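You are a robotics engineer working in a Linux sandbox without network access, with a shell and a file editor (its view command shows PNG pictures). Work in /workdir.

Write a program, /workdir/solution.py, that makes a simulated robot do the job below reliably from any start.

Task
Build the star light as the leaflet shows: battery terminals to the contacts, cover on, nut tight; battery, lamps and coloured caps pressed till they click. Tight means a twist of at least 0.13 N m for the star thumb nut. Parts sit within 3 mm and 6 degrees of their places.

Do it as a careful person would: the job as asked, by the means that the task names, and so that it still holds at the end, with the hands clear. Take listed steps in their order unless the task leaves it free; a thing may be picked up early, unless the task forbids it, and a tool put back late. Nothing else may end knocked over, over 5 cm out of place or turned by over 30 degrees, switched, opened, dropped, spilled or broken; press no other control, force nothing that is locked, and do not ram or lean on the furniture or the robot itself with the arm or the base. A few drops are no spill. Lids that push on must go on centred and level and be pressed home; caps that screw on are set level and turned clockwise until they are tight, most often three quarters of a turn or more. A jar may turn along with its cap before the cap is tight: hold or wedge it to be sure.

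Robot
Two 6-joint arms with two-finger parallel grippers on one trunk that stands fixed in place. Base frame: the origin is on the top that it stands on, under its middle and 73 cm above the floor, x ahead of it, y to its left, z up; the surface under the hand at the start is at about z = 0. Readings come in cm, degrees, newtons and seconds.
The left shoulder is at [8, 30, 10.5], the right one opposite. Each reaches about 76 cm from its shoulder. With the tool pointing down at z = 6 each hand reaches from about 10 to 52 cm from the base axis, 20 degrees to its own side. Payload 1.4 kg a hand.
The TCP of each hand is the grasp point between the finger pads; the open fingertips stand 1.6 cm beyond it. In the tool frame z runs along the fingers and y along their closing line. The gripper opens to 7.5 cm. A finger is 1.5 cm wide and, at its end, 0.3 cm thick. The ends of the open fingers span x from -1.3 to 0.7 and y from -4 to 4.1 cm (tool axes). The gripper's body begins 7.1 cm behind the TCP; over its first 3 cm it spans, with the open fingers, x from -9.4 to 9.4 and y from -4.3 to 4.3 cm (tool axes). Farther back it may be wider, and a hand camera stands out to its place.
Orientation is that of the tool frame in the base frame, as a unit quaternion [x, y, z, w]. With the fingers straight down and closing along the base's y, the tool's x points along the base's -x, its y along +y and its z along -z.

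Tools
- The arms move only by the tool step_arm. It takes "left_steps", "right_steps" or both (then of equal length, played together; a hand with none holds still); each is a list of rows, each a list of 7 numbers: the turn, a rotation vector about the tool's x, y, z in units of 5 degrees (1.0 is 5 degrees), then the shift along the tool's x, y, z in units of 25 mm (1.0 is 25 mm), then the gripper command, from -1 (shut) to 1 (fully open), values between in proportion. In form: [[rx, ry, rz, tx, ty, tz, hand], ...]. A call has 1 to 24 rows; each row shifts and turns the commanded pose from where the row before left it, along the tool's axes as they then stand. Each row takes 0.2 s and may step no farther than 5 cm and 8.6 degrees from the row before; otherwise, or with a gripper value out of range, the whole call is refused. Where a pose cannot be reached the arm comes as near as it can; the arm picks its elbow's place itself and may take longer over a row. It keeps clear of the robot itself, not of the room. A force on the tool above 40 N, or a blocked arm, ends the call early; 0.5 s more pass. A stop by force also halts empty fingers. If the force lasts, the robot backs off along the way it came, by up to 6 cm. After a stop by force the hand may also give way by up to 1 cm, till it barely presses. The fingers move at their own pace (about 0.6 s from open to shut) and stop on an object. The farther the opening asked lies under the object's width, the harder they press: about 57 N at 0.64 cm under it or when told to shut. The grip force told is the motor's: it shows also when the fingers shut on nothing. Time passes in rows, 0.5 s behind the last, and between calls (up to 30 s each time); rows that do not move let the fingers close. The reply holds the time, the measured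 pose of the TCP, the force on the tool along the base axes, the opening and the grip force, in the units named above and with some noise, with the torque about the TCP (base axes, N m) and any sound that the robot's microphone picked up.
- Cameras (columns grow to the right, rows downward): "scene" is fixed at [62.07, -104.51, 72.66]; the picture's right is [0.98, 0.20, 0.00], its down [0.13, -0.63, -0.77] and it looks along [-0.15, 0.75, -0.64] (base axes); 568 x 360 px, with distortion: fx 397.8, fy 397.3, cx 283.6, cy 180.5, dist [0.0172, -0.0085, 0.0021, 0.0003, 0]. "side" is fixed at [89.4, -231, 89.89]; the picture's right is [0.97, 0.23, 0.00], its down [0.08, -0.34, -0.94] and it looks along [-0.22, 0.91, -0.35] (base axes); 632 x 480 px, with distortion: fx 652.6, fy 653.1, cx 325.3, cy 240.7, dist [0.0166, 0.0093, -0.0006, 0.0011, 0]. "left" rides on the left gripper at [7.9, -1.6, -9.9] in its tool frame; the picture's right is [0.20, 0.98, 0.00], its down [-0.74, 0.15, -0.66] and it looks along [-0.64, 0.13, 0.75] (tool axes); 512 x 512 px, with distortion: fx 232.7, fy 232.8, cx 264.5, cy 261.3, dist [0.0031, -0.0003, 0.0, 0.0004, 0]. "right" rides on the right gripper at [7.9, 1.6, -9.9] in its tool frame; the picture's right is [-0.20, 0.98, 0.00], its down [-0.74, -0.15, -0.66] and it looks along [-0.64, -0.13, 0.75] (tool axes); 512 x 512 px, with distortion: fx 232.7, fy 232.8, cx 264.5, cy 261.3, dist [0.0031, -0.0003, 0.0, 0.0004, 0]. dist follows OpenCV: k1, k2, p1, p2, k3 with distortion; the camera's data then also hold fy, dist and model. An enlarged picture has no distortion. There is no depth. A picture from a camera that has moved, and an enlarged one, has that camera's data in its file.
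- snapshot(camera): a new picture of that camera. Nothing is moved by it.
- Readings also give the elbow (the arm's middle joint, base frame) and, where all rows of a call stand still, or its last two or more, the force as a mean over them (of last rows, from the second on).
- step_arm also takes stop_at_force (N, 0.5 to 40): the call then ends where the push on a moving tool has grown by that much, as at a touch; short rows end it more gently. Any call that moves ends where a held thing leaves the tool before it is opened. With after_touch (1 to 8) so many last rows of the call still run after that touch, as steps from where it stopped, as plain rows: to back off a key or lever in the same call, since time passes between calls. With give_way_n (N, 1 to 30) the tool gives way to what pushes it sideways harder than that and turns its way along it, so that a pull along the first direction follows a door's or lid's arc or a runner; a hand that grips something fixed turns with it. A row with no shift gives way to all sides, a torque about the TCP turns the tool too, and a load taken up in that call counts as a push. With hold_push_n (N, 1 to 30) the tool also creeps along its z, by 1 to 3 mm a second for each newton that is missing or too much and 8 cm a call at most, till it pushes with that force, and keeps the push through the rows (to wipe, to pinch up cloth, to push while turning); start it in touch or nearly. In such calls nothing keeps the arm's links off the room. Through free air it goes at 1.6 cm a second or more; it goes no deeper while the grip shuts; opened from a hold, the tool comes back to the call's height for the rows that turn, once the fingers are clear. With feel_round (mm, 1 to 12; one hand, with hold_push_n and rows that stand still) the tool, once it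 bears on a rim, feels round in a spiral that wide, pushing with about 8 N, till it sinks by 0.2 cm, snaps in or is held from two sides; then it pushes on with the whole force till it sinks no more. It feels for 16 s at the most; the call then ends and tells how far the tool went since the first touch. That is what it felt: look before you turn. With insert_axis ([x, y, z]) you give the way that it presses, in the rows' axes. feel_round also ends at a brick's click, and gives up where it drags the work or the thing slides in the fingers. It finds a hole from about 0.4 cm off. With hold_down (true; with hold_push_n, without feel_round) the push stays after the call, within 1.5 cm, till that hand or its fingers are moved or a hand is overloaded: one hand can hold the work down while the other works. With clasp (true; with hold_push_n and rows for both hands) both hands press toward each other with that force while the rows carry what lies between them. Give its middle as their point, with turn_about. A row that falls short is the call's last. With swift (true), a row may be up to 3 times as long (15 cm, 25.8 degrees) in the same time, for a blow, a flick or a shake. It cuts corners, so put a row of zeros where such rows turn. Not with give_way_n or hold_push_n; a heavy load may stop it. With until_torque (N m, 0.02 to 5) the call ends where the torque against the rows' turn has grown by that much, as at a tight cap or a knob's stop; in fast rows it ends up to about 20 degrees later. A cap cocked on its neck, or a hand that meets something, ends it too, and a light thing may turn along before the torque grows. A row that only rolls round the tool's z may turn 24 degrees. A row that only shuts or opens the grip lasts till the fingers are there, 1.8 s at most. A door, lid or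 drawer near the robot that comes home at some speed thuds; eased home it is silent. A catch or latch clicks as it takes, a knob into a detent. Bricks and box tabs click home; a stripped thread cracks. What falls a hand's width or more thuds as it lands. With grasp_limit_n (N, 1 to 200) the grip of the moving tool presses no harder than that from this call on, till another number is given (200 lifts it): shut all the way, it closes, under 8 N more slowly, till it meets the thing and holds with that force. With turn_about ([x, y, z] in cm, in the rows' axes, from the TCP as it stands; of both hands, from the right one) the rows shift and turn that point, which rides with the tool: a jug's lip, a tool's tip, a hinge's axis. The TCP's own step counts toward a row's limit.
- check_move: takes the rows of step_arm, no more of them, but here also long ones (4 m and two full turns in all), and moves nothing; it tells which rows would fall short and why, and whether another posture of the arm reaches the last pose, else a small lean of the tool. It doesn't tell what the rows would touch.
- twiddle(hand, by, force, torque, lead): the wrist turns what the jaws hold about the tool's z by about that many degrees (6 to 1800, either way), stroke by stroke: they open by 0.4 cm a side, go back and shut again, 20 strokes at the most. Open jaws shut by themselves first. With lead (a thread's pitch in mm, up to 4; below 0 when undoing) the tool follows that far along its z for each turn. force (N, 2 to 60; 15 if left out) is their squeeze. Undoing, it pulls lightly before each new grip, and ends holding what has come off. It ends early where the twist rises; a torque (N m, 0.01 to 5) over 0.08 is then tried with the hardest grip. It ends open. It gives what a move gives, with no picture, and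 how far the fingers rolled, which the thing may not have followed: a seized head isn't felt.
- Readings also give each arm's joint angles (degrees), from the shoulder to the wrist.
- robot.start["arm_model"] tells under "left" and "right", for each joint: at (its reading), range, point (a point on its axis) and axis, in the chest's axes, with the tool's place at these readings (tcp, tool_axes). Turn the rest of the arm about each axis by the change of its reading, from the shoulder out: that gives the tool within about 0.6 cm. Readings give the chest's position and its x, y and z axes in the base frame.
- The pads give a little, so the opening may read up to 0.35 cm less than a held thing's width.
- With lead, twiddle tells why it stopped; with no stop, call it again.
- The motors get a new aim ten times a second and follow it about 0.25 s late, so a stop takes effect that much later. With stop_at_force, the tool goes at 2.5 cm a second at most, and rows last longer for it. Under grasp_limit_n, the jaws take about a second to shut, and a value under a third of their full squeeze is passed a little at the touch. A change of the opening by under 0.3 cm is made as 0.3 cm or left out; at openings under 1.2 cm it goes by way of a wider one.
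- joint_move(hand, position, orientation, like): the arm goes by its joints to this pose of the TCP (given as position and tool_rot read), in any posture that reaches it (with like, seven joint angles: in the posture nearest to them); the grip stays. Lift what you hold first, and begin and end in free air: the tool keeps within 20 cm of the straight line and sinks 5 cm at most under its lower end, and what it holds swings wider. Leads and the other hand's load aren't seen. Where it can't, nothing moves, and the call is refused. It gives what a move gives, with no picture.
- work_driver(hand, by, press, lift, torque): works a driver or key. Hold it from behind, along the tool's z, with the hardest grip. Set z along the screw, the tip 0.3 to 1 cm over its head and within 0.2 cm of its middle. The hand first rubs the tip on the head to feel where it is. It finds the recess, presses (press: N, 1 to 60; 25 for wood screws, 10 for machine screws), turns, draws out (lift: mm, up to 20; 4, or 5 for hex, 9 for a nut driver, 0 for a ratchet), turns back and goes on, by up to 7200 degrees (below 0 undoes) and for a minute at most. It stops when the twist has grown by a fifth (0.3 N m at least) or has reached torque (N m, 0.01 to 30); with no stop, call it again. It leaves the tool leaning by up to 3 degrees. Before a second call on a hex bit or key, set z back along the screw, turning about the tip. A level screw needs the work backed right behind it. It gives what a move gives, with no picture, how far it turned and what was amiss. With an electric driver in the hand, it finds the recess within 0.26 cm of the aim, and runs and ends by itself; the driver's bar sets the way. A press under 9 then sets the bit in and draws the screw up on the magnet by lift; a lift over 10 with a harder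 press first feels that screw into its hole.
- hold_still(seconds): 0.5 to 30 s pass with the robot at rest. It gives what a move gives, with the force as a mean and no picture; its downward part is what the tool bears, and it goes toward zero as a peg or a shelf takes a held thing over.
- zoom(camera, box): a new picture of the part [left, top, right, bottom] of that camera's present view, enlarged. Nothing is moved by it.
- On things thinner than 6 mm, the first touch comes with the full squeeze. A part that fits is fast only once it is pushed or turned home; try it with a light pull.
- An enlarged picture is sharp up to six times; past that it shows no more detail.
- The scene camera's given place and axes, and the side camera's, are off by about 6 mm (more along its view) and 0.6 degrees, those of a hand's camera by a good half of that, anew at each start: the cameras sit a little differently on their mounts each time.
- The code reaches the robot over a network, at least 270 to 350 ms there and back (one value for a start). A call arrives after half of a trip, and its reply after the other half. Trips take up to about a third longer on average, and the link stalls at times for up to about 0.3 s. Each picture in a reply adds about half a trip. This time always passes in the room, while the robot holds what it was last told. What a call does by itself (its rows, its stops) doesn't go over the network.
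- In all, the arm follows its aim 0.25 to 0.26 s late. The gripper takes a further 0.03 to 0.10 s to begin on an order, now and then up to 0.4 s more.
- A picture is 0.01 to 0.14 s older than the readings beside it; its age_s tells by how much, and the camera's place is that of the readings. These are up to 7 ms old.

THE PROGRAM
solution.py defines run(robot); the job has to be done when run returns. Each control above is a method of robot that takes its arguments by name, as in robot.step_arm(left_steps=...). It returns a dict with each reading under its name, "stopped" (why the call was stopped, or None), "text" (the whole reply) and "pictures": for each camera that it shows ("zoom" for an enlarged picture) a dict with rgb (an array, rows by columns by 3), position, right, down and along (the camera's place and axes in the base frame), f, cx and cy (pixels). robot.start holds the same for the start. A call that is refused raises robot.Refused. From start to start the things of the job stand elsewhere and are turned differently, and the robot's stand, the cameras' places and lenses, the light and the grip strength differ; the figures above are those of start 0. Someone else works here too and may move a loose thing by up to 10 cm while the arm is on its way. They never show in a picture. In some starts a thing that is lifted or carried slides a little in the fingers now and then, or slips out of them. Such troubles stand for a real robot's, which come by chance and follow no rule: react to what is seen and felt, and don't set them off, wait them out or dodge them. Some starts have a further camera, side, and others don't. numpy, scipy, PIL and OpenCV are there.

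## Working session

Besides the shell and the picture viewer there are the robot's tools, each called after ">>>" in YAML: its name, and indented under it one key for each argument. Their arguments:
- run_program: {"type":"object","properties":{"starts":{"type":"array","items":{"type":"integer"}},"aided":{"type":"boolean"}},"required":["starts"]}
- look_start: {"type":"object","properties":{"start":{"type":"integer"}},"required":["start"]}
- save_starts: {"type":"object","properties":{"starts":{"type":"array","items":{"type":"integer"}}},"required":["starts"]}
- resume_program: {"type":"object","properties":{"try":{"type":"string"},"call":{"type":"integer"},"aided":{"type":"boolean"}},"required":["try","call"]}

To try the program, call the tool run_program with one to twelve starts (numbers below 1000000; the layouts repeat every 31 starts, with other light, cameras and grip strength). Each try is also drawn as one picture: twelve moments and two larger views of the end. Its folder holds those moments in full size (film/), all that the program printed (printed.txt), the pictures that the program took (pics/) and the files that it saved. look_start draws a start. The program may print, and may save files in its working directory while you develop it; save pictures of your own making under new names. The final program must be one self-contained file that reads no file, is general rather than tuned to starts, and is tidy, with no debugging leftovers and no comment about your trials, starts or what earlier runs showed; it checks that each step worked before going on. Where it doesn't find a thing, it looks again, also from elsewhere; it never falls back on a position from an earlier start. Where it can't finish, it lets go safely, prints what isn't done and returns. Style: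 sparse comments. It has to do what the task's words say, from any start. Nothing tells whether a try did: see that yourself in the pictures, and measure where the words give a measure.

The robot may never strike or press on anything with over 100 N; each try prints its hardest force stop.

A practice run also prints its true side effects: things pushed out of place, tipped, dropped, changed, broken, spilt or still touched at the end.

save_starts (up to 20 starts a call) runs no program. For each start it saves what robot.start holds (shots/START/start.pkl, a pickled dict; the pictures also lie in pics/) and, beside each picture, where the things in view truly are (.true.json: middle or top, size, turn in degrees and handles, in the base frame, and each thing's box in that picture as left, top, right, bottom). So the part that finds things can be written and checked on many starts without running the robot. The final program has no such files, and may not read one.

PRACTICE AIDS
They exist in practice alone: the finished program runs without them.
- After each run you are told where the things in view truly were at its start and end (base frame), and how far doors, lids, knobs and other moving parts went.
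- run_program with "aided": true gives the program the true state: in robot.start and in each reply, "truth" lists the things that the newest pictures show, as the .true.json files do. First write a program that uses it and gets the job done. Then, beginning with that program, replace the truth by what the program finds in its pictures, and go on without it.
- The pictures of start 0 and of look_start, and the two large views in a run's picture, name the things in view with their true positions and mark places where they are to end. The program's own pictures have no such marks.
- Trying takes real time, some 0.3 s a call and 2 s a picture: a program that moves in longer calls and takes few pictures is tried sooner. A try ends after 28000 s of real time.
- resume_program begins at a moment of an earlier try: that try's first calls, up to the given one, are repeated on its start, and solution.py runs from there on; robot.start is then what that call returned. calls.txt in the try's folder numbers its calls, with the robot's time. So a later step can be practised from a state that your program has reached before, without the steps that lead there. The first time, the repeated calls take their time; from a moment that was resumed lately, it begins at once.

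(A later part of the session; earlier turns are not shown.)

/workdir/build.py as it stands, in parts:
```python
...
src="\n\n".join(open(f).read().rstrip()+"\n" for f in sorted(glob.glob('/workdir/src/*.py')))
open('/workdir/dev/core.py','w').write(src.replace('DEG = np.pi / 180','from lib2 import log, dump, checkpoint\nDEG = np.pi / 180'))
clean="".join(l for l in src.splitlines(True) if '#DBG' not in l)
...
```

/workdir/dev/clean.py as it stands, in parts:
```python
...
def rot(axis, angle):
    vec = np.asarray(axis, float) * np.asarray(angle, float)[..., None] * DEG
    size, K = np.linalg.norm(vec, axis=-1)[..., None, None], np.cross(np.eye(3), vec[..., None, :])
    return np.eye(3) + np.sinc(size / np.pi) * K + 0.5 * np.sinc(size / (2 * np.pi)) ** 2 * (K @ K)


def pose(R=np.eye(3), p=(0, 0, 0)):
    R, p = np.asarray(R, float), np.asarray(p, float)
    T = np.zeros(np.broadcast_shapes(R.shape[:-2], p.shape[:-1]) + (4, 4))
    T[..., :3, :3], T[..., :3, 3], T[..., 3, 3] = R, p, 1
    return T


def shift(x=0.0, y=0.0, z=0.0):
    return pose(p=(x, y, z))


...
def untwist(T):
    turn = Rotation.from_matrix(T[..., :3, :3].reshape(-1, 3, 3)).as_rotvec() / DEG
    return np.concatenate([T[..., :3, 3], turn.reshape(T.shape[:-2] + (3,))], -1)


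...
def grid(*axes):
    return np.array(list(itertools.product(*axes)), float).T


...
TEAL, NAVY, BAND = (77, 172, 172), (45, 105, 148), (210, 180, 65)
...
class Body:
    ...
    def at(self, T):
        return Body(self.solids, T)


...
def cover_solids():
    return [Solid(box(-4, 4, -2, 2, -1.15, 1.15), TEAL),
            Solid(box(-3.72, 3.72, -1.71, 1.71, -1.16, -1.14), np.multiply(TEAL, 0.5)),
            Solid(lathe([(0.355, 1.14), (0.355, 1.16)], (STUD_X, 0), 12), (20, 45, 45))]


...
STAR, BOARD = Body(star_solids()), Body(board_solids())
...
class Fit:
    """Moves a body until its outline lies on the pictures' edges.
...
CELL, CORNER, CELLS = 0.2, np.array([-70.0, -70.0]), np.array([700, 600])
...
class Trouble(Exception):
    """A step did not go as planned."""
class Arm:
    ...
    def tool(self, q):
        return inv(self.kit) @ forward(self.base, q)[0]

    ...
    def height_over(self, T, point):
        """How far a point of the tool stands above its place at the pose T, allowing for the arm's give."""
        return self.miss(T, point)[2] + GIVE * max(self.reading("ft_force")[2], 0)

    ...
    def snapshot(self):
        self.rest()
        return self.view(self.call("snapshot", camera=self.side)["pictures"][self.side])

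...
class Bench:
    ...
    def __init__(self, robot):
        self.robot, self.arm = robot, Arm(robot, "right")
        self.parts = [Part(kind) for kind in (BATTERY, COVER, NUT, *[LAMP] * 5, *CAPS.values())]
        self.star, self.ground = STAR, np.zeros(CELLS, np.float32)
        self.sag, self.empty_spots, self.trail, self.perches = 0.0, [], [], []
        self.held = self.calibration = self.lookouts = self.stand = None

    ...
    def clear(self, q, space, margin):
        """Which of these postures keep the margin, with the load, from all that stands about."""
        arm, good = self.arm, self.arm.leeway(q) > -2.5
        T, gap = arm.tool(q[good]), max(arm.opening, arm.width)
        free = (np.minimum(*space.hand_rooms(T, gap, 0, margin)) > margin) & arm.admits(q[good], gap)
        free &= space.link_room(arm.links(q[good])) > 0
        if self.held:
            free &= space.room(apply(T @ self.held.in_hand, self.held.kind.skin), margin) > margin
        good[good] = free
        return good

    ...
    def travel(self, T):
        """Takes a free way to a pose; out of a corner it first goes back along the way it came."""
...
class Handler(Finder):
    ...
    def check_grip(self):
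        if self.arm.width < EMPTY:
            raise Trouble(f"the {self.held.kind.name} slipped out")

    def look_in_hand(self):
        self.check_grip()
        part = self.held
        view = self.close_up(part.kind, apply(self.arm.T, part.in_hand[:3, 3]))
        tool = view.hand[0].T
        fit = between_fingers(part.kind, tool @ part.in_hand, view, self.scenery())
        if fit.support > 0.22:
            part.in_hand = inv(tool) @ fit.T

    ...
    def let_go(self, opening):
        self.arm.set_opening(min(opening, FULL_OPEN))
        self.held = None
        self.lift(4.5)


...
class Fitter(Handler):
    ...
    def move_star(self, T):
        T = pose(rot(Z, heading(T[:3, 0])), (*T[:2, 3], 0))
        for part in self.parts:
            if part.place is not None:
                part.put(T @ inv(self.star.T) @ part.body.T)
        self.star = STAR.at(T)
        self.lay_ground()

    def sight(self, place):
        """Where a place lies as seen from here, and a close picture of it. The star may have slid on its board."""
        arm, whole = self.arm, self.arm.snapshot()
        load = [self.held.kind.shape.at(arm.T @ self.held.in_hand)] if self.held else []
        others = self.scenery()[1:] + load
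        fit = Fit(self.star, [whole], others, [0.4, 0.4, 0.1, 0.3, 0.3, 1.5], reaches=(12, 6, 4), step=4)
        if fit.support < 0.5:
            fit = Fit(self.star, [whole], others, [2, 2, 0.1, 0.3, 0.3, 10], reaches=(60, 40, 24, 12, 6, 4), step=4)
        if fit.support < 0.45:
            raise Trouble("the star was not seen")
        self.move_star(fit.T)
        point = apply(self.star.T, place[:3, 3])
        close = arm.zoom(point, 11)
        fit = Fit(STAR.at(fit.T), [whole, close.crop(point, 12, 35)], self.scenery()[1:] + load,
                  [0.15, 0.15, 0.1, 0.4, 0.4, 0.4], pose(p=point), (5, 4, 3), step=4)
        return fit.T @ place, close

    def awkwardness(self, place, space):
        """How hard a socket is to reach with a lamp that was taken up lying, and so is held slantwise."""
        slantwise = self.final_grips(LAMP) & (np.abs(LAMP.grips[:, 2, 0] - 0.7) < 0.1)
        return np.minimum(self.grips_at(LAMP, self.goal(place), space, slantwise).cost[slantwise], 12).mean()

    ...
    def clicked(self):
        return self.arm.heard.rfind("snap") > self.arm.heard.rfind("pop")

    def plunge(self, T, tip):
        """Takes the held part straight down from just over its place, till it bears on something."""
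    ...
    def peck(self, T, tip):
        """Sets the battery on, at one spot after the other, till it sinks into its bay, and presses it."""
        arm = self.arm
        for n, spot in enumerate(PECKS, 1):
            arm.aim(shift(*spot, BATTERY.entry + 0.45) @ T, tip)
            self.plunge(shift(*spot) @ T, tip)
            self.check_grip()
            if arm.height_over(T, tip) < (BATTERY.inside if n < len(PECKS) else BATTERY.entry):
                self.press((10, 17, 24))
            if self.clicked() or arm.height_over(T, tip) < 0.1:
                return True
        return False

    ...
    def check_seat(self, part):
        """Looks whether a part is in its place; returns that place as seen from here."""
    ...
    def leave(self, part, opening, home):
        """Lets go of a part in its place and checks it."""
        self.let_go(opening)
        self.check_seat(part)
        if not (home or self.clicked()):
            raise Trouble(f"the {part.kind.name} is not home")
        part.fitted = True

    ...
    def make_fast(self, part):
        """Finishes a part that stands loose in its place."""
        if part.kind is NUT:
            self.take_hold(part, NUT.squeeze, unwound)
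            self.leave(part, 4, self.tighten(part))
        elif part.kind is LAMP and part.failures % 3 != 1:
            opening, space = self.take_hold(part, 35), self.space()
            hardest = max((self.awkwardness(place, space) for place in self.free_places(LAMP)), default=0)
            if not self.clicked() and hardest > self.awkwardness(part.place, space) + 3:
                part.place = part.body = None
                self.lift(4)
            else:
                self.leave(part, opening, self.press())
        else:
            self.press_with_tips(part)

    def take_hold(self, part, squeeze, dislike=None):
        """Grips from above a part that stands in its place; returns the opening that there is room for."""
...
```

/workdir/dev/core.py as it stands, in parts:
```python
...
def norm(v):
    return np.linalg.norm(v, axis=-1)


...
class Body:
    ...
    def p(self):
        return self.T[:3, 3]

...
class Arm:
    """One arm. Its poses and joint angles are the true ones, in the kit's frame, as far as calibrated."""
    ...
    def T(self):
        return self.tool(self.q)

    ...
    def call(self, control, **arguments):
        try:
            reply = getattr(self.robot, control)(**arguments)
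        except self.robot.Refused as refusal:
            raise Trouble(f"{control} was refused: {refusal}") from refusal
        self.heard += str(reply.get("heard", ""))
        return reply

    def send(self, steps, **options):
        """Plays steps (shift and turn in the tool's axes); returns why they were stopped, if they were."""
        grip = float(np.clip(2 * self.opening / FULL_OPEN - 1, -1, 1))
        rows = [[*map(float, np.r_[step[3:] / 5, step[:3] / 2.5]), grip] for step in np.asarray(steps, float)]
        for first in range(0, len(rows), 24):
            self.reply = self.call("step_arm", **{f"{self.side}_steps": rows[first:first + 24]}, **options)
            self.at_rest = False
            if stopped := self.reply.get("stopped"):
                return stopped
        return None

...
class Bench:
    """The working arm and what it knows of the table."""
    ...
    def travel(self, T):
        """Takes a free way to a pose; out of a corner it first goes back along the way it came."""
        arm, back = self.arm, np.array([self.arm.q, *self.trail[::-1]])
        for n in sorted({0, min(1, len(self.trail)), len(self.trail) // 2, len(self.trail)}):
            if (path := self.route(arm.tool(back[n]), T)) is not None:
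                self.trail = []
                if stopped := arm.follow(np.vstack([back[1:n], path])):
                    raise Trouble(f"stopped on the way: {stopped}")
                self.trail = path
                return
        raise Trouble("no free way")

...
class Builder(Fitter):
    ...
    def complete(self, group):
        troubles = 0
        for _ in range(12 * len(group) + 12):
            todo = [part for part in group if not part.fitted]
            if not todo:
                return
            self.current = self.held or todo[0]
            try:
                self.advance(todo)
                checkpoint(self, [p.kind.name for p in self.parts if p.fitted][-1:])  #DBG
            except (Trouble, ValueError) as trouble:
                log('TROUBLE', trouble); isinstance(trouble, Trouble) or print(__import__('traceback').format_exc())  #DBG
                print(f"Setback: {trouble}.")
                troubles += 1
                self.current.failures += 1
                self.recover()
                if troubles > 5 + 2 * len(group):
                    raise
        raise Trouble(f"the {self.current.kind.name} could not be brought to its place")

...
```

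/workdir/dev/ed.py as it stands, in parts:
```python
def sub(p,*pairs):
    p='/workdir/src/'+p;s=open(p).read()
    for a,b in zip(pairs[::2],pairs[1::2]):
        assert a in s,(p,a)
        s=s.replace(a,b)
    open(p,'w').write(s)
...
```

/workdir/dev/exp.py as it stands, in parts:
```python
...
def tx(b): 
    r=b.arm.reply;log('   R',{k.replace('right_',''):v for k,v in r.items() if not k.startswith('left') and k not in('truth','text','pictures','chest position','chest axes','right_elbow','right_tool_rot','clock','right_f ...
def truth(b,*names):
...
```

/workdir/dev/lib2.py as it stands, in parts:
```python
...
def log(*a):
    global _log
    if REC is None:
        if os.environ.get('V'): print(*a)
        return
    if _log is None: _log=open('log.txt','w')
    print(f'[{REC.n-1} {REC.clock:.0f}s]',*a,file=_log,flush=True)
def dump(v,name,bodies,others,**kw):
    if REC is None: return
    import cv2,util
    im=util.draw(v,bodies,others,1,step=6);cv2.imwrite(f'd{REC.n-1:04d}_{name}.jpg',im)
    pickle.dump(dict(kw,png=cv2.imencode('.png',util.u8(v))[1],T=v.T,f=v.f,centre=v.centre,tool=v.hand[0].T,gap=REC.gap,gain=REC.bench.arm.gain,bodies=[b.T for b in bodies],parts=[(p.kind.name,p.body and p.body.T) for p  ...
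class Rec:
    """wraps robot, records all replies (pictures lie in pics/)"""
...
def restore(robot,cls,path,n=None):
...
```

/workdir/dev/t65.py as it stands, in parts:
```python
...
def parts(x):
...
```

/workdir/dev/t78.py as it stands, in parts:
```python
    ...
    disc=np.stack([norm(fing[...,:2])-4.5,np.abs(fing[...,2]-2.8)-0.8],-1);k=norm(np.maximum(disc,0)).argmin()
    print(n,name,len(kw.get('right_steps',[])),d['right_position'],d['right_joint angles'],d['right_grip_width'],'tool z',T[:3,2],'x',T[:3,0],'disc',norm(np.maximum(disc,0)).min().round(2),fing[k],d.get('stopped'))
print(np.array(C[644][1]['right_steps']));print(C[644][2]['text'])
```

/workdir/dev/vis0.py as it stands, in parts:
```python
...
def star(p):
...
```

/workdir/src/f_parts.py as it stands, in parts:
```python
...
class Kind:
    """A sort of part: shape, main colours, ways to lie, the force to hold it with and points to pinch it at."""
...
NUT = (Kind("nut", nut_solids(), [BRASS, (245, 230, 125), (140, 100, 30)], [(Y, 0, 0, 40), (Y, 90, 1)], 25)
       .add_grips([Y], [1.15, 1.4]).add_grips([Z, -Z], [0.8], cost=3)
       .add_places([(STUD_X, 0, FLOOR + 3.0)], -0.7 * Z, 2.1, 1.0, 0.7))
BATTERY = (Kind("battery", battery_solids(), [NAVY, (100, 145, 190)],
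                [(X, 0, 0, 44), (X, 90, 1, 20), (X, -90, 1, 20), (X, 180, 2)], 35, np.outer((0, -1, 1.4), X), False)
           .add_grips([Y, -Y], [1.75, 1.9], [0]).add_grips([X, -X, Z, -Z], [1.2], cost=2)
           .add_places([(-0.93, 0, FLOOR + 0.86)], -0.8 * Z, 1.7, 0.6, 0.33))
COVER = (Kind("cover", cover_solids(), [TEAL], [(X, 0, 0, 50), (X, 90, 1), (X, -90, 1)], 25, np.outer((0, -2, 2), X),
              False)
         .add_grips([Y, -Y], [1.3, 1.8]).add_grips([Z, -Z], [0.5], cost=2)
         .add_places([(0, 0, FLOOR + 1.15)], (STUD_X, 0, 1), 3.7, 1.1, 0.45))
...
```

```bash
cd /workdir && python3 - <<'E'
import sys; sys.path.insert(0,'/workdir/dev')
from ed import *
sub('f_parts.py','''[(X, 0, 0, 44), (X, 90, 1, 20), (X, -90, 1, 20), (X, 180, 2)], 35, np.outer((0, -1, 1.4), X), False)''',
'''[(X, 0, 0, 44), (X, 90, 1, 20), (X, -90, 1, 20), (Y, 90, 1.2), (X, 180, 2)], 35,
                np.outer((0, -1, 1.4), X), False)''',
'''COVER = (Kind("cover", cover_solids(), [TEAL], [(X, 0, 0, 50), (X, 90, 1), (X, -90, 1)], 25, np.outer((0, -2, 2), X),
              False)''',
'''COVER = (Kind("cover", cover_solids(), [TEAL],
              [(X, 0, 0, 50), (X, 90, 1), (X, -90, 1), (Y, 90, 1), (Y, -90, 1), (X, 180, 2)], 25,
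              np.outer((0, -2, 2), X), False)''')
sub('k_fit.py','''        if fit.support < 0.45:
            raise Trouble("the star was not seen")
''','''        if fit.support < 0.45:
            self.star_lost = True
            raise Trouble("the star was not seen")
''',
'''    def awkwardness(''','''    def find_star(self):
        """Looks from high up for a star that has been pushed away."""
        self.star_lost = False
        for q in self.perches[::len(self.perches) // 4 + 1]:
            self.travel(self.arm.tool(q))
            view = self.arm.snapshot()
            fits = [Fit(STAR.at(shift(x, y) @ self.star.T @ pose(rot(Z, yaw))), [view], [BOARD],
                        [2, 2, 0.1, 0.3, 0.3, 10], reaches=(30, 20, 12, 6, 4), step=8)
                    for x, y, yaw in grid(range(-12, 13, 4), range(-12, 13, 4), (-20, 0, 20)).T]
            fit = max(fits, key=lambda fit: fit.support * min(fit.count / 150, 1))
            log('find star', round(fit.support, 2), fit.count, untwist(fit.T)); dump(view, 'star', [STAR.at(fit.T)], [BOARD])  #DBG
            if fit.support > 0.5:
                return self.move_star(fit.T)

    def awkwardness(''',
'''            self.plunge(shift(*spot) @ T, tip)
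            self.check_grip()
''','''            self.plunge(shift(*spot) @ T, tip)
            if not self.clicked():
                self.check_grip()
''',
'''        self.check_grip()
        return arm.height_over(T, tip) < kind.inside + 0.15 or self.clicked()
''','''        if self.clicked():
            return True
        self.check_grip()
        return arm.height_over(T, tip) < kind.inside + 0.15
''',
'''        """Lets go of a part in its place and checks it."""
        self.let_go(opening)
        self.check_seat(part)
        if not (home or self.clicked()):
            raise Trouble(f"the {part.kind.name} is not home")
''','''        """Lets go of a part in its place. One that has clicked is fast, and a pull on it would lift the star."""
        self.let_go(opening)
        if not self.clicked():
            self.check_seat(part)
            if not home:
                raise Trouble(f"the {part.kind.name} is not home")
''',
'''        if part.kind is NUT:
            self.take_hold(part, NUT.squeeze, unwound)
''','''        if self.clicked():
            part.fitted = True
        elif part.kind is NUT:
            self.take_hold(part, NUT.squeeze, unwound)
''')
sub('g_bench.py','self.star, self.ground = STAR, np.zeros(CELLS, np.float32)','self.star, self.star_lost, self.ground = STAR, False, np.zeros(CELLS, np.float32)')
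sub('l_job.py','''        if self.held:
            if self.held not in todo''','''        if self.star_lost:
            self.find_star()
        elif self.held:
            if self.held not in todo''')
E
grep -n "clicked()" src/*.py; python3 build.py; awk 'length>120' dev/clean.py | wc -l; grep -n "CHECKPOINT" runs/055_start638/log.txt | head -6
```

```text
src/k_fit.py:118:            if not self.clicked():
src/k_fit.py:123:            if self.clicked() or arm.height_over(T, tip) < 0.1:
src/k_fit.py:137:            if not kind.inside < arm.height_over(T, tip) < kind.entry + 0.9 or self.clicked() or arm.width < EMPTY:
src/k_fit.py:140:                return self.clicked()
src/k_fit.py:142:        if self.clicked():
src/k_fit.py:150:            if self.clicked() or self.arm.push(force):
src/k_fit.py:154:        return self.clicked()
src/k_fit.py:174:        if not self.clicked():
src/k_fit.py:193:        elif kind in (BATTERY, COVER) or self.clicked():
src/k_fit.py:203:        if self.clicked():
src/k_fit.py:211:            if not self.clicked() and hardest > self.awkwardness(part.place, space) + 3:
0
31:[48 129s] CHECKPOINT surveyed
42:[61 162s] CHECKPOINT []
62:[85 194s] CHECKPOINT ['battery']
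73:[100 226s] CHECKPOINT ['battery']
83:[112 242s] CHECKPOINT ['battery']
89:[119 253s] CHECKPOINT ['battery']
```

```bash
cd /workdir && cat > solution.py <<'E'
import sys; sys.path.insert(0,'/workdir/dev')
from exp import *
def run(robot):
    b=restore(robot,Builder,'/workdir/runs/055_start638/cp119.pkl')
    b.parts[1].body=None
    b.complete([b.parts[1]])
    b.complete([b.parts[2]])
    print([p.fitted for p in b.parts[:3]])
E
cat > dev/wrap_drop.py <<'E'
import sys; sys.path.insert(0,'/workdir/dev')
from exp import *
import core
PLAN={'battery':2,'cover':3,'nut':2,'lamp':3,'cap':3}
def run(robot):
    rng=np.random.default_rng(int(abs(robot.start['right_position'][0]*1000+robot.start['right_ft_force'][0]*1e5+robot.start['left_ft_force'][1]*1e4)))
    left=dict(PLAN);travel=Bench.travel;call=Arm.call;state={'on':False}
    def my_travel(self,T):
        key=self.held and self.held.kind.name.split()[-1]
        state['on']=bool(key and left[key]>0 and rng.random()<0.7 and norm(T[:3,3]-self.arm.T[:3,3])>6);state['key']=key
        try: travel(self,T)
        finally: state['on']=False
    def my_call(self,control,**kw):
        if state['on'] and control=='step_arm' and len(kw.get('right_steps',[]))>5:
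            state['on']=False;left[state['key']]-=1
            rows=kw['right_steps'];j=int(rng.integers(1,len(rows)-1));g=min(2*(self.width+0.5)/7.5-1,1)
            rows=rows[:j]+[r[:6]+[g] for r in rows[j:j+3]];rows=rows[:22]+[[0]*6+[g]]+[[0]*6+[-1]]
            r=dict(call(self,control,right_steps=rows));r['stopped']='TEST DROP '+state['key'];log('DROP',state['key'],j,len(kw['right_steps']));return r
        return call(self,control,**kw)
    Bench.travel,Arm.call=my_travel,my_call
    import builtins;P=builtins.print;msgs=[]
    core.print=lambda *a:msgs.append(' '.join(map(str,a)))
    core.run(Rec(robot))
    P(' | '.join(m.replace('Setback: ','').replace('stopped on the way: ','').replace('TEST DROP ','D:').replace('the ','')[:400 if 'Trace' in m else 60] for m in msgs))
E
```

```text
(no output)
```

>>> resume_program:
  try: "055_start638"
  call: 119

```text
start 638: the program ran to its end; ended at 678 s after 207 calls; force stops 0; side effects: none; picture: runs/056_start638/film.png
truly, at the start (base frame, cm): star battery cover middle [31.5, 18.5, 1.8], turned 105.0 degrees; block battery middle [21.3, -0.9, 1.8], turned -138.0 degrees; star thumb nut middle [14.8, -8.6, 1.6], turned -99.0 degrees; push-in lamp middle [34.6, 11.4, 1.7], turned 114.0 degrees; red lamp cap middle [55.1, -41.2, 2.8], turned -123.0 degrees; push-in lamp middle [29.9, 4.9, 1.7], turned -126.0 degrees; green lamp cap middle [61.0, -19.6, 3.2], turned -45.0 degrees; push-in lamp middle [35.2, 1.7, 1.7], turned 87.0 degrees; yellow lamp cap middle [67.0, -41.6, 2.8], turned -50.0 degrees; push-in lamp middle [22.0, -14.2, 1.7], turned 180.0 degrees; blue lamp cap middle [65.5, -54.5, 1.9], turned 29.0 degrees; push-in lamp middle [31.2, -0.4, 1.7], turned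 -66.0 degrees; pink lamp cap middle [69.2, -23.3, 2.8], turned 179.0 degrees; kraft party bag middle [45.2, 22.1, 6.9]; star light case middle [43.6, -17.2, 3.3], turned -45.0 degrees; star light kit board middle [43.3, -17.5, 1.1], turned -45.0 degrees
truly, at the end (base frame, cm): star battery cover middle [42.6, -18.4, 3.6], turned -45.0 degrees; block battery middle [42.0, -17.6, 3.4], turned -44.0 degrees; star thumb nut middle [44.6, -20.2, 5.5], turned -80.0 degrees; push-in lamp middle [34.7, 11.4, 1.7], turned 15.0 degrees; red lamp cap middle [55.1, -41.2, 2.8], turned -123.0 degrees; push-in lamp middle [29.9, 4.8, 1.7], turned -100.0 degrees; green lamp cap middle [61.0, -19.6, 3.2], turned -45.0 degrees; push-in lamp middle [35.3, 1.8, 1.7], turned 7.0 degrees; yellow lamp cap middle [67.0, -41.6, 2.8], turned -50.0 degrees; push-in lamp middle [21.9, -14.3, 1.7], turned -134.0 degrees; blue lamp cap middle [65.5, -54.5, 1.9], turned 29.0 degrees; push-in lamp middle [31.2, -0.5, 1.7], turned -94.0 degrees; pink lamp cap middle [69.2, -23.3, 2.8], turned 179.0 degrees; star light case middle [43.7, -17.2, 3.3], turned -45.0 degrees; star light kit board middle [43.3, -17.5, 1.1], turned -45.0 degrees; favour jar lid middle [57.6, 8.1, 8.1], turned 135.0 degrees
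[True, True, True]
```

```bash
cd /workdir; ./L 056_start638 | grep -v "lower\|CHECKP\|fingers\| dip " | head -44 | cut -c1-190; ls -la solution.py dev/wrap_drop.py
```

```text
-rw-r--r-- 1 agent agent 1551 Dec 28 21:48 dev/wrap_drop.py
-rw-r--r-- 1 agent agent  274 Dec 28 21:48 solution.py
```

```bash
cd /workdir && cat L; ls runs/056_start638 | tr '\n' ' ' | cut -c1-900; echo; grep -v "lower\|CHECKP\|fingers\| dip " runs/056_start638/log.txt | head -44 | cut -c1-190
```

```text
#!/bin/bash
# L run_start [from-pattern]
f=/workdir/runs/$1/log.txt
sed -n "/${2:-CHECKPOINT surveyed}/,\$p" $f | sed 's/np.float64//g; s/  */ /g' | cut -c1-${3:-220}
calls.pkl calls.txt cp124.pkl cp139.pkl cp155.pkl cp167.pkl cp185.pkl cp195.pkl cp326.pkl d0123_confirm.jpg d0123_confirm.pkl d0124_found.jpg d0124_found.pkl d0128_confirm.jpg d0128_confirm.pkl d0144_confirm.jpg d0144_confirm.pkl d0160_confirm.jpg d0160_confirm.pkl d0161_confirm.jpg d0161_confirm.pkl d0171_hand.jpg d0171_hand.pkl d0173_sight.jpg d0173_sight.pkl d0185_sight.jpg d0185_sight.pkl d0185_sits.jpg d0185_sits.pkl d0189_confirm.jpg d0189_confirm.pkl d0199_hand.jpg d0199_hand.pkl d0201_sight.jpg d0201_sight.pkl d0216_sight.jpg d0216_sight.pkl d0227_sight.jpg d0227_sight.pkl d0238_sight.jpg d0238_sight.pkl d0249_sight.jpg d0249_sight.pkl d0260_sight.jpg d0260_sight.pkl d0271_sight.jpg d0271_sight.pkl d0282_sight.jpg d0282_sight.pkl d0293_sight.jpg d0293_sight.pkl d0304_sight.jpg d0304_sight.pkl d0315_sight.jpg d0315_sight.pkl d0326_sight.jpg d0326_sight.pkl d0326_sits.jpg d0326_sit

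[122 259s] survey [ 29.61  -6.78 103.08  61.93  63.73  24.38] ['cover']
[123 259s] confirm lamp 0.51 0.51 [-0.01 -0.2   0.04 -0.3  -0.01 -0.  ] [-26.62  15.51   1.69] [-1.  0. -0.]
[124 259s] cand cover [-18.04  -4.19   3.21] cover 0.83 1
[124 259s] CHOOSE cover [37.58]
[128 276s] confirm cover 0.52 0.51 [-0.12 -0.07  0.15 -0.21  0.12 -0.1 ] [-17.89  -3.     1.89] [-0.01 -0.01 -1.  ]
[128 276s] plan cover 37.1 open 5.6 width 4.0 False tool z [ 0.    0.71 -0.71] y [-1.   -0.01 -0.01] [-0.08 -0.09  0.08 -0.22  0.38  0.05]
[132 287s]   at grip [0.06 0.05 0.  ] [ 0.02 -0.26  0.71] [-1.   0.   3.3]
[133 288s]   closed 3.89 4.0 24.1 [-0.06  0.12 -0.01]
[134 290s] set down cover 28.1 [-19.   -5.    4.9] [1. 0. 0.] [ 0.7  -0.   -0.71] [1. 0. 0.]
[139 308s] CHOOSE cover [18.11]
[144 317s] confirm cover 0.97 0.97 [-0.   -0.09  0.4  -1.21  0.49 -0.04] [-18.6   -4.91   4.9 ] [1.   0.   0.01]
[144 317s] plan cover 16.4 open 5.6 width 4.0 False tool z [-0.63  0.01 -0.77] y [0.02 1.   0.  ] [-0.31  0.07 -0.27 -0.81 -0.68  0.94]
[148 324s]   at grip [-0.01  0.01  0.05] [-0.13  0.34  0.34] [-0.2 -0.2  2. ]
[149 326s]   closed 3.92 4.0 25.5 [ 0.03  0.01 -0.04]
[150 328s] set down cover 1.4 [-19.    -5.     2.06] [0. 0. 1.] [ 0.72  0.26 -0.65] [-0. -0.  1.]
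[155 338s] CHOOSE cover [1.94]
[160 347s] confirm lamp 0.55 0.56 [-0.   -0.3  -0.14 -0.02 -0.2  -0.01] [-26.35  15.71   1.7 ] [-1.  0.  0.]
[161 347s] confirm cover 0.59 0.98 [ -0.14   0.06  -0.04  -0.4   -0.24 179.82] [-18.85  -5.01   2.02] [-0. -0.  1.]
[161 347s] plan cover 3.3 open 5.6 width 4.0 True tool z [-0.01 -0.01 -1.  ] y [ 0.34 -0.94  0.01] [ 0.15  0.05  0.07 -0.29 -0.61  0.17]
[165 360s]   at grip [-0.03  0.07  0.02] [ 0.06  0.43 -0.03] [-1.   0.2  1.2]
[166 362s]   closed 3.92 4.0 25.4 [ 0.02  0.05 -0.2 ]
[167 363s] bring cover [3.99] [ 0. -0. -1.]
[171 368s] in hand cover 0.87 0.69 [ 0.11  0.02  0.04  0.01 -0.17 -0.17] at [0.03 0.02 1.19]
[173 368s] sight 0.75 560 [ 0.26  0.11 -0.11 -0.07  0.16 -0.24]
[178 377s]   sink 0.6 [ 0.03 -0.01  0.61] 0.61 [-2.8 -1.   0.3]
[179 378s]   dipped [ 0.05 -0.04  0.05] 0.05 [ 4.7  1.9 -0.3]
[180 380s]   sunk [-0.03 -0.01 -0.12] 0.02 [0.6 0.9 5.1]
[185 384s] sight 0.78 681 [ 0.12  0.13 -0.05 -0.02 -0.07 -0.14]
[185 384s] sits cover 1.02 0.89 [ 0.04 -0.08 -0.12 -0.29  0.87  0.23]
[185 384s] CHOOSE nut [0.81]
[189 390s] confirm nut 0.67 0.68 [-0.2   0.33  0.    0.    0.01 -0.33] [-26.42 -12.46   1.6 ] [ 0. -0.  1.]
[189 390s] plan nut 0.6 open 3.96 width 2.36 True tool z [ 0. -0. -1.] y [-0.64 -0.77  0.  ] [-0.39 -0.13 -0.   -0.02  0.07  0.89]
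[193 400s]   at grip [-0.03  0.1  -0.01] [ 0.19 -0.06  0.32] [ 0.4 -0.4  1.8]
[194 402s]   closed 2.23 2.36 24.7 [-0.04  0.04 -0.14]
[195 404s] bring nut [0.58 3.6 ] [-0.  0. -1.]
[199 409s] in hand nut 0.35 0.53 [-0.07  0.04  0.02  0.04 -0.03 -0.04] at [-0.01  0.04  0.99]
[199 409s]    or 0.38 0.55 [-0.06  0.05  0.03  3.53 -4.99  0.61]
[201 409s] sight 0.74 815 [ 0.1   0.17 -0.08 -0.01  0.14 -0.21]
[205 416s]   sink 0.5 [-0.11  0.01  0.44] 0.45 [-6.2 -3.4  0.1]
[206 418s]    STOP step_arm stopped in row 1 (right hand): the force on the tool changed by as much as was asked; the commanded pose now lies on the row's line, as far along as the tool got
[206 418s]   dipped [-0.06 -0.03  0.44] 0.44 [-6.8 -2.8 -2.9]
[207 420s]   sunk [ 0.01 -0.08  0.36] 0.41 [-6.2 -1.6  1.8]
[210 429s]   stroke [-0.1   0.04 -0.04] [-0.16  0.1   0.05] 2.2 95.1465450962779
[216 440s] sight 0.75 863 [ 0.08  0.21 -0.05 -0.01  0.08 -0.02]
```

```bash
cd /workdir && cp dev/wrap_drop.py solution.py
```

```text
(no output)
```

>>> run_program:
  starts: [704,705,707,708,710,711,713,715]

```text
start 704: the program ran to its end; ended at 1028 s after 418 calls; force stops 0; side effects: none; picture: runs/057_start704/film.png
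truly, at the start (base frame, cm): star battery cover middle [32.2, -0.4, 2.1], turned 68.0 degrees; block battery middle [18.5, 6.5, 1.6], turned -28.0 degrees; star thumb nut middle [29.2, 5.6, 1.6], turned 8.0 degrees; push-in lamp middle [14.1, -12.8, 0.8], turned -157.0 degrees; red lamp cap middle [48.6, -49.3, 1.9], turned 135.0 degrees; push-in lamp middle [35.5, 10.4, 1.7], turned -32.0 degrees; green lamp cap middle [71.6, -34.9, 2.8], turned 144.0 degrees; push-in lamp middle [26.0, 2.1, 1.7], turned -117.0 degrees; yellow lamp cap middle [62.7, -45.8, 2.8], turned 130.0 degrees; push-in lamp middle [19.3, -7.5, 1.7], turned -9.0 degrees; blue lamp cap middle [51.3, -40.0, 2.8], turned 43.0 degrees; push-in lamp middle [25.3, -6.8, 1.7], turned -51.0 degrees; pink lamp cap middle [63.1, -25.6, 2.8], turned -100.0 degrees; kraft party bag middle [45.1, 22.5, 5.9]; star light case middle [43.6, -17.2, 3.3], turned -45.0 degrees; star light kit board middle [43.3, -17.5, 1.1], turned -45.0 degrees
truly, at the end (base frame, cm): star battery cover middle [32.2, -0.3, 2.1], turned 68.0 degrees; block battery middle [30.4, -3.5, 4.1], turned 72.0 degrees; star thumb nut middle [29.2, 5.6, 1.6], turned 8.0 degrees; push-in lamp middle [14.1, -12.8, 0.8], turned -157.0 degrees; red lamp cap middle [48.6, -49.3, 1.9], turned 135.0 degrees; push-in lamp middle [35.5, 10.4, 1.7], turned -32.0 degrees; green lamp cap middle [71.6, -34.9, 2.8], turned 144.0 degrees; push-in lamp middle [26.0, 2.1, 1.7], turned -117.0 degrees; yellow lamp cap middle [62.7, -45.8, 2.8], turned 130.0 degrees; push-in lamp middle [19.3, -7.5, 1.7], turned -9.0 degrees; blue lamp cap middle [51.3, -40.0, 2.8], turned 43.0 degrees; push-in lamp middle [25.3, -6.8, 1.7], turned -51.0 degrees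; pink lamp cap middle [63.1, -25.6, 2.8], turned -100.0 degrees; star light case middle [43.6, -17.2, 3.3], turned -45.0 degrees; star light kit board middle [43.3, -17.5, 1.1], turned -45.0 degrees; favour box middle [10.5, 58.1, 3.3], turned 50.0 degrees
battery has moved. | D:battery. | D:battery. | battery was not found. | battery was not found. | battery was not found. | battery was not found. | battery was not found. | Stopped: battery was not found. | Not fitted: battery, cover, nut, lamp, lamp, lamp, lamp, lam

start 705: the program ran to its end; ended at 2649 s after 1213 calls; force stops 0; side effects: none; picture: runs/057_start705/film.png
truly, at the start (base frame, cm): star battery cover middle [39.8, 10.0, 1.9], turned -26.0 degrees; block battery middle [15.3, 3.5, 1.5], turned -150.0 degrees; star thumb nut middle [24.7, -8.6, 1.6], turned 64.0 degrees; push-in lamp middle [10.9, -5.0, 1.7], turned -27.0 degrees; red lamp cap middle [52.0, -46.7, 2.8], turned 26.0 degrees; push-in lamp middle [31.6, -2.6, 1.7], turned 18.0 degrees; green lamp cap middle [61.0, -19.6, 3.2], turned -45.0 degrees; push-in lamp middle [34.3, 0.8, 1.7], turned -36.0 degrees; yellow lamp cap middle [59.5, -44.0, 2.8], turned -59.0 degrees; push-in lamp middle [12.5, -8.7, 1.7], turned -64.0 degrees; blue lamp cap middle [75.3, -29.1, 2.8], turned 159.0 degrees; push-in lamp middle [19.0, -13.5, 1.7], turned -3.0 degrees; pink lamp cap middle [48.8, -39.5, 2.8], turned -160.0 degrees; kraft party bag middle [45.3, 22.9, 6.4]; star light case middle [43.6, -17.2, 3.3], turned -45.0 degrees; star light kit board middle [43.3, -17.5, 1.1], turned -45.0 degrees
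truly, at the end (base frame, cm): star battery cover middle [42.6, -18.3, 3.7], turned -45.0 degrees; block battery middle [41.9, -17.6, 3.4], turned -45.0 degrees; star thumb nut middle [44.5, -20.2, 5.5], turned 57.0 degrees; push-in lamp middle [33.9, -19.7, 4.2], turned -149.0 degrees; red lamp cap middle [48.7, -12.0, 4.8], turned 107.0 degrees; push-in lamp middle [48.7, -12.0, 4.2], turned -70.0 degrees; green lamp cap middle [50.4, -22.2, 4.8], turned 166.0 degrees; push-in lamp middle [38.5, -10.4, 4.2], turned -82.0 degrees; yellow lamp cap middle [41.2, -26.9, 4.8], turned 174.0 degrees; push-in lamp middle [50.4, -22.2, 4.2], turned -82.0 degrees; blue lamp cap middle [33.9, -19.7, 4.8], turned 174.0 degrees; push-in lamp middle [41.2, -26.9, 4.2], turned 5.0 degrees; pink lamp cap middle [38.5, -10.4, 4.8], turned -38.0 degrees; star light case middle [43.6, -17.2, 3.3], turned -45.0 degrees; star light kit board middle [43.4, -17.4, 1.1], turned -45.0 degrees; favour box middle [10.5, 58.1, 3.3], turned 50.0 degrees
D:battery. | D:battery. | D:cover. | D:cover. | D:cover. | D:nut. | D:lamp. | D:lamp. | D:lamp. | D:cap. | D:cap. | D:cap. | pink cap has moved. | The star light is built.

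start 707: the program ran to its end; ended at 2192 s after 1045 calls; force stops 0; side effects: none; picture: runs/057_start707/film.png
truly, at the start (base frame, cm): star battery cover middle [21.8, 4.3, 2.1], turned -105.0 degrees; block battery middle [19.2, -6.5, 1.8], turned 47.0 degrees; star thumb nut middle [12.7, -9.3, 1.6], turned 10.0 degrees; push-in lamp middle [14.6, 1.1, 1.7], turned -119.0 degrees; red lamp cap middle [74.0, -30.1, 2.8], turned 134.0 degrees; push-in lamp middle [28.5, -1.0, 1.7], turned -151.0 degrees; green lamp cap middle [46.2, -41.3, 2.8], turned -92.0 degrees; push-in lamp middle [22.9, -12.4, 1.7], turned -88.0 degrees; yellow lamp cap middle [71.1, -37.1, 2.8], turned 112.0 degrees; push-in lamp middle [41.0, 6.4, 1.7], turned -158.0 degrees; blue lamp cap middle [64.6, -31.9, 2.8], turned -138.0 degrees; push-in lamp middle [31.8, 15.4, 1.7], turned -29.0 degrees; pink lamp cap middle [57.9, -34.0, 2.8], turned -58.0 degrees; kraft party bag middle [46.0, 20.9, 5.9]; star light case middle [43.6, -17.2, 3.3], turned -45.0 degrees; star light kit board middle [43.3, -17.5, 1.1], turned -45.0 degrees
truly, at the end (base frame, cm): star battery cover middle [42.5, -18.3, 3.7], turned -47.0 degrees; block battery middle [41.9, -17.7, 3.4], turned -45.0 degrees; star thumb nut middle [44.5, -20.4, 5.5], turned 120.0 degrees; push-in lamp middle [33.8, -19.6, 4.2], turned -4.0 degrees; red lamp cap middle [48.8, -12.2, 4.8], turned 89.0 degrees; push-in lamp middle [38.6, -10.5, 4.2], turned -95.0 degrees; green lamp cap middle [50.3, -22.4, 4.8], turned 68.0 degrees; push-in lamp middle [41.1, -27.0, 4.2], turned 179.0 degrees; yellow lamp cap middle [41.1, -27.0, 4.8], turned -169.0 degrees; push-in lamp middle [48.8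, -12.2, 4.2], turned -129.0 degrees; blue lamp cap middle [33.8, -19.6, 4.8], turned 33.0 degrees; push-in lamp middle [50.3, -22.4, 4.2], turned -82.0 degrees; pink lamp cap middle [38.6, -10.5, 4.8], turned -135.0 degrees; star light case middle [43.6, -17.3, 3.3], turned -45.0 degrees; star light kit board middle [43.4, -17.5, 1.1], turned -45.0 degrees; favour box middle [10.5, 58.1, 3.3], turned 50.0 degrees
D:cover. | D:cover. | D:nut. | D:nut. | D:lamp. | D:lamp. | D:lamp. | D:cap. | D:cap. | D:cap. | The star light is built.

start 708: the program ran to its end; ended at 2003 s after 917 calls; force stops 0; side effects: none; picture: runs/057_start708/film.png
truly, at the start (base frame, cm): star battery cover middle [13.6, 2.3, 1.9], turned -4.0 degrees; block battery middle [15.3, -11.2, 1.8], turned -107.0 degrees; star thumb nut middle [21.0, -8.0, 1.6], turned -5.0 degrees; push-in lamp middle [36.8, 15.6, 0.8], turned -91.0 degrees; red lamp cap middle [56.0, -45.9, 2.8], turned 172.0 degrees; push-in lamp middle [25.5, -6.1, 1.7], turned 1.0 degrees; green lamp cap middle [75.1, -30.7, 2.8], turned -132.0 degrees; push-in lamp middle [20.7, 6.7, 1.7], turned 36.0 degrees; yellow lamp cap middle [62.4, -26.9, 2.8], turned -44.0 degrees; push-in lamp middle [12.4, -6.3, 1.7], turned 95.0 degrees; blue lamp cap middle [58.6, -31.3, 2.8], turned -65.0 degrees; push-in lamp middle [31.0, -3.0, 1.7], turned -81.0 degrees; pink lamp cap middle [74.2, -43.6, 1.9], turned 127.0 degrees; star light case middle [43.6, -17.2, 3.3], turned -45.0 degrees; star light kit board middle [43.3, -17.5, 1.1], turned -45.0 degrees; kraft party bag middle [46.3, 19.4, 5.9]
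truly, at the end (base frame, cm): star battery cover middle [42.6, -18.1, 4.3], turned -50.0 degrees; block battery middle [42.0, -17.7, 3.4], turned -45.0 degrees; star thumb nut middle [44.6, -20.4, 5.7], turned -50.0 degrees; push-in lamp middle [41.2, -27.0, 4.2], turned -90.0 degrees; red lamp cap middle [48.9, -12.1, 4.8], turned -151.0 degrees; green lamp cap middle [50.5, -22.3, 4.8], turned -77.0 degrees; push-in lamp middle [48.9, -12.1, 4.2], turned 178.0 degrees; yellow lamp cap middle [41.2, -27.0, 4.8], turned 111.0 degrees; blue lamp cap middle [33.9, -19.7, 4.8], turned 72.0 degrees; push-in lamp middle [33.9, -19.7, 4.2], turned -80.0 degrees; pink lamp cap middle [38.6, -10.5, 4.8], turned -152.0 degrees; star light case middle [43.7, -17.3, 3.3], turned -45.0 degrees; star light kit board middle [43.4, -17.5, 1.1], turned -45.0 degrees; favour jar lid middle [57.6, 8.1, 8.1], turned 135.0 degrees; favour jar middle [57.6, 8.1, 4.3], turned 135.0 degrees; basket middle [0.4, 55.9, 8.3], turned 45.0 degrees
D:nut. | D:nut. | D:lamp. | D:lamp. | D:lamp. | D:cap. | D:cap. | D:cap. | pink cap was not gripped. | The star light is built.

start 710: the program ran to its end; ended at 2199 s after 1023 calls; force stops 0; side effects: none; picture: runs/057_start710/film.png
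truly, at the start (base frame, cm): star battery cover middle [15.4, -0.8, 2.1], turned -71.0 degrees; block battery middle [10.9, -16.0, 1.5], turned -127.0 degrees; star thumb nut middle [32.8, -2.2, 1.6], turned 19.0 degrees; push-in lamp middle [19.2, 7.7, 1.0], turned -175.0 degrees; red lamp cap middle [46.2, -43.3, 2.8], turned 141.0 degrees; push-in lamp middle [23.5, -12.6, 1.7], turned 37.0 degrees; green lamp cap middle [54.1, -34.2, 2.8], turned -76.0 degrees; push-in lamp middle [7.9, -6.4, 1.7], turned 50.0 degrees; yellow lamp cap middle [67.4, -41.1, 2.8], turned -5.0 degrees; push-in lamp middle [14.4, -12.2, 1.7], turned -35.0 degrees; blue lamp cap middle [48.1, -49.9, 2.8], turned -110.0 degrees; push-in lamp middle [17.5, -8.3, 1.7], turned 45.0 degrees; pink lamp cap middle [61.4, -43.4, 2.8], turned 44.0 degrees; star light case middle [40.0, -20.8, 3.3], turned -45.0 degrees; star light kit board middle [39.8, -21.0, 1.1], turned -45.0 degrees; kraft party bag middle [42.8, 15.9, 5.9]
truly, at the end (base frame, cm): star battery cover middle [39.0, -21.7, 3.6], turned -46.0 degrees; block battery middle [38.5, -21.1, 3.4], turned -45.0 degrees; star thumb nut middle [41.1, -23.7, 5.5], turned 151.0 degrees; push-in lamp middle [47.0, -25.7, 4.2], turned -113.0 degrees; red lamp cap middle [45.3, -15.5, 4.8], turned 97.0 degrees; push-in lamp middle [30.4, -23.1, 4.2], turned -139.0 degrees; green lamp cap middle [47.0, -25.7, 4.8], turned 179.0 degrees; push-in lamp middle [45.3, -15.5, 4.2], turned 107.0 degrees; yellow lamp cap middle [37.8, -30.4, 4.8], turned 138.0 degrees; push-in lamp middle [35.1, -13.9, 4.2], turned -99.0 degrees; blue lamp cap middle [30.4, -23.1, 4.8], turned 170.0 degrees; push-in lamp middle [37.8, -30.4, 4.2], turned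 -26.0 degrees; pink lamp cap middle [35.1, -13.9, 4.8], turned 50.0 degrees; star light case middle [40.2, -20.7, 3.3], turned -45.0 degrees; star light kit board middle [39.8, -21.0, 1.1], turned -45.0 degrees; favour box middle [6.9, 54.6, 3.3], turned 48.0 degrees
truly, parts that move: car drawer slides from 0 (shut) to 375 (open) mm: 0 at the start, 0 to 0 on the way, 0 at the end
D:battery. | D:battery. | D:cover. | D:cover. | D:cover. | D:lamp. | D:lamp. | D:lamp. | D:cap. | D:cap. | D:cap. | The star light is built.

start 711: the program ran to its end; ended at 1196 s after 558 calls; force stops 0; side effects: none; picture: runs/057_start711/film.png
truly, at the start (base frame, cm): star battery cover middle [31.0, -0.6, 2.1], turned -116.0 degrees; block battery middle [21.6, 2.2, 1.8], turned -13.0 degrees; star thumb nut middle [15.8, -5.9, 1.6], turned -131.0 degrees; push-in lamp middle [26.9, 9.1, 1.7], turned -61.0 degrees; red lamp cap middle [57.2, -47.5, 2.8], turned -29.0 degrees; push-in lamp middle [40.9, 5.4, 1.7], turned -42.0 degrees; green lamp cap middle [72.7, -27.8, 2.8], turned -50.0 degrees; push-in lamp middle [7.9, -3.6, 1.0], turned 180.0 degrees; yellow lamp cap middle [61.1, -38.9, 2.8], turned 24.0 degrees; push-in lamp middle [24.1, 6.7, 1.7], turned 15.0 degrees; blue lamp cap middle [62.8, -28.7, 2.8], turned -4.0 degrees; push-in lamp middle [15.0, 0.6, 1.7], turned -156.0 degrees; pink lamp cap middle [76.4, -43.4, 1.9], turned 68.0 degrees; star light case middle [43.6, -17.2, 3.3], turned -45.0 degrees; star light kit board middle [43.3, -17.5, 1.1], turned -45.0 degrees; kraft party bag middle [46.3, 19.4, 5.9]
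truly, at the end (base frame, cm): star battery cover middle [42.5, -18.2, 3.7], turned -45.0 degrees; block battery middle [41.9, -17.7, 3.4], turned -45.0 degrees; star thumb nut middle [42.9, -17.8, 5.5], turned -87.0 degrees; push-in lamp middle [26.9, 9.1, 1.7], turned -61.0 degrees; red lamp cap middle [57.2, -47.5, 2.8], turned -29.0 degrees; push-in lamp middle [40.9, 5.4, 1.7], turned -42.0 degrees; green lamp cap middle [72.7, -27.8, 2.8], turned -50.0 degrees; push-in lamp middle [8.0, -3.5, 1.0], turned 167.0 degrees; yellow lamp cap middle [61.1, -38.9, 2.8], turned 24.0 degrees; push-in lamp middle [24.1, 6.7, 1.7], turned 15.0 degrees; blue lamp cap middle [62.8, -28.7, 2.8], turned -4.0 degrees; push-in lamp middle [15.0, 0.6, 1.7], turned -156.0 degrees; pink lamp cap middle [76.4, -43.4, 1.9], turned 68.0 degrees; star light case middle [43.6, -17.3, 3.3], turned -45.0 degrees; star light kit board middle [43.4, -17.5, 1.1], turned -45.0 degrees; favour box middle [10.5, 58.1, 3.3], turned 50.0 degrees
truly, parts that move: car drawer slides from 0 (shut) to 375 (open) mm: 0 at the start, 0 to 0 on the way, 0 at the end
battery was not gripped. | D:battery. | D:cover. | D:cover. | cover did not go in. | D:nut. | D:nut. | nut was not found. | nut was not found. | nut was not found. | nut was not found. | nut was not found. | nut was not found. | Stopped: nut was not found. | Not fitted: nut, lamp, lamp, lamp, lamp, lamp, red cap, gree

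start 713: the program ran to its end; ended at 2378 s after 1042 calls; force stops 0; side effects: none; picture: runs/057_start713/film.png
truly, at the start (base frame, cm): star battery cover middle [17.3, -11.6, 2.1], turned -49.0 degrees; block battery middle [11.7, -1.4, 1.8], turned 172.0 degrees; star thumb nut middle [27.4, 8.8, 1.6], turned 165.0 degrees; push-in lamp middle [25.6, 4.4, 1.7], turned -118.0 degrees; red lamp cap middle [60.3, -46.2, 2.8], turned -68.0 degrees; push-in lamp middle [20.9, 7.4, 1.7], turned -173.0 degrees; green lamp cap middle [72.0, -33.8, 2.8], turned 165.0 degrees; push-in lamp middle [15.9, 6.1, 0.8], turned -105.0 degrees; yellow lamp cap middle [62.6, -58.0, 1.9], turned 76.0 degrees; push-in lamp middle [21.9, 2.8, 1.7], turned -26.0 degrees; blue lamp cap middle [48.4, -44.5, 2.8], turned 5.0 degrees; push-in lamp middle [40.8, 7.4, 1.7], turned 104.0 degrees; pink lamp cap middle [64.6, -35.6, 2.8], turned 45.0 degrees; kraft party bag middle [46.0, 20.4, 6.0]; favour jar lid middle [57.6, 8.1, 8.1], turned 135.0 degrees; favour jar middle [57.6, 8.1, 4.3], turned 135.0 degrees
truly, at the end (base frame, cm): star battery cover middle [42.4, -18.2, 3.7], turned -46.0 degrees; block battery middle [41.9, -17.6, 3.4], turned -45.0 degrees; star thumb nut middle [44.5, -20.2, 5.5], turned 112.0 degrees; push-in lamp middle [50.3, -22.3, 4.2], turned -79.0 degrees; red lamp cap middle [48.7, -12.0, 4.8], turned 149.0 degrees; push-in lamp middle [41.1, -26.9, 4.2], turned -80.0 degrees; green lamp cap middle [50.3, -22.3, 4.8], turned -103.0 degrees; push-in lamp middle [38.5, -10.4, 4.2], turned 69.0 degrees; yellow lamp cap middle [41.1, -26.9, 4.8], turned -42.0 degrees; push-in lamp middle [33.8, -19.6, 4.2], turned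 -11.0 degrees; blue lamp cap middle [33.8, -19.6, 4.8], turned -177.0 degrees; push-in lamp middle [48.7, -12.0, 4.2], turned -70.0 degrees; pink lamp cap middle [38.5, -10.4, 4.8], turned 152.0 degrees; star light case middle [43.6, -17.2, 3.3], turned -45.0 degrees; star light kit board middle [43.4, -17.4, 1.1], turned -45.0 degrees; favour box middle [10.5, 58.2, 3.3], turned 50.0 degrees
D:battery. | D:battery. | D:cover. | D:cover. | D:lamp. | D:lamp. | D:lamp. | D:cap. | D:cap. | D:cap. | blue cap has moved. | The star light is built.

start 715: the program ran to its end; ended at 2427 s after 1240 calls; force stops 1, the hardest at 40 N; side effects: none; picture: runs/057_start715/film.png
truly, at the start (base frame, cm): star battery cover middle [18.6, 3.2, 2.1], turned -34.0 degrees; block battery middle [26.7, -5.3, 1.8], turned -32.0 degrees; star thumb nut middle [32.0, -2.5, 1.6], turned 29.0 degrees; push-in lamp middle [24.0, 9.8, 1.7], turned -137.0 degrees; red lamp cap middle [68.1, -49.6, 1.9], turned -13.0 degrees; push-in lamp middle [14.5, -6.5, 1.7], turned -98.0 degrees; green lamp cap middle [73.9, -33.6, 2.8], turned -52.0 degrees; push-in lamp middle [31.3, 5.3, 1.7], turned -7.0 degrees; yellow lamp cap middle [65.8, -29.6, 2.8], turned -68.0 degrees; push-in lamp middle [29.3, 15.5, 1.7], turned -147.0 degrees; blue lamp cap middle [54.8, -49.4, 2.8], turned 169.0 degrees; push-in lamp middle [37.9, 14.3, 0.8], turned -130.0 degrees; pink lamp cap middle [66.8, -21.9, 2.8], turned -133.0 degrees; kraft party bag middle [46.3, 19.4, 5.9]; star light case middle [43.6, -17.2, 3.3], turned -45.0 degrees; star light kit board middle [43.3, -17.5, 1.1], turned -45.0 degrees
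truly, at the end (base frame, cm): star battery cover middle [42.8, -17.8, 3.6], turned -43.0 degrees; block battery middle [42.2, -17.3, 3.4], turned -43.0 degrees; star thumb nut middle [44.9, -19.8, 5.5], turned 77.0 degrees; push-in lamp middle [34.2, -19.5, 4.2], turned -16.0 degrees; red lamp cap middle [48.9, -11.5, 4.8], turned -40.0 degrees; push-in lamp middle [48.9, -11.5, 4.2], turned -39.0 degrees; green lamp cap middle [50.8, -21.6, 4.8], turned -127.0 degrees; push-in lamp middle [41.7, -26.6, 4.2], turned 158.0 degrees; yellow lamp cap middle [41.7, -26.6, 4.8], turned -146.0 degrees; push-in lamp middle [38.6, -10.1, 4.2], turned -146.0 degrees; blue lamp cap middle [34.2, -19.5, 4.8], turned -78.0 degrees; push-in lamp middle [50.8, -21.6, 4.2], turned 74.0 degrees; pink lamp cap middle [38.6, -10.1, 4.8], turned 53.0 degrees; star light case middle [43.9, -16.8, 3.3], turned -43.0 degrees; star light kit board middle [43.4, -17.4, 1.1], turned -45.0 degrees; favour box middle [10.5, 58.3, 3.3], turned 50.0 degrees
truly, parts that move: car drawer slides from 0 (shut) to 375 (open) mm: 0 at the start, 0 to 0 on the way, 0 at the end
D:nut. | D:lamp. | D:lamp. | D:lamp. | lamp is not home. | lamp is not home. | lamp is not home. | lamp has moved. | D:cap. | D:cap. | D:cap. | green cap did not go in. | green cap does not sit right. | stopped in row 1 (right hand): held thing left tool; command | red cap is not home. | The star light is built.
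```

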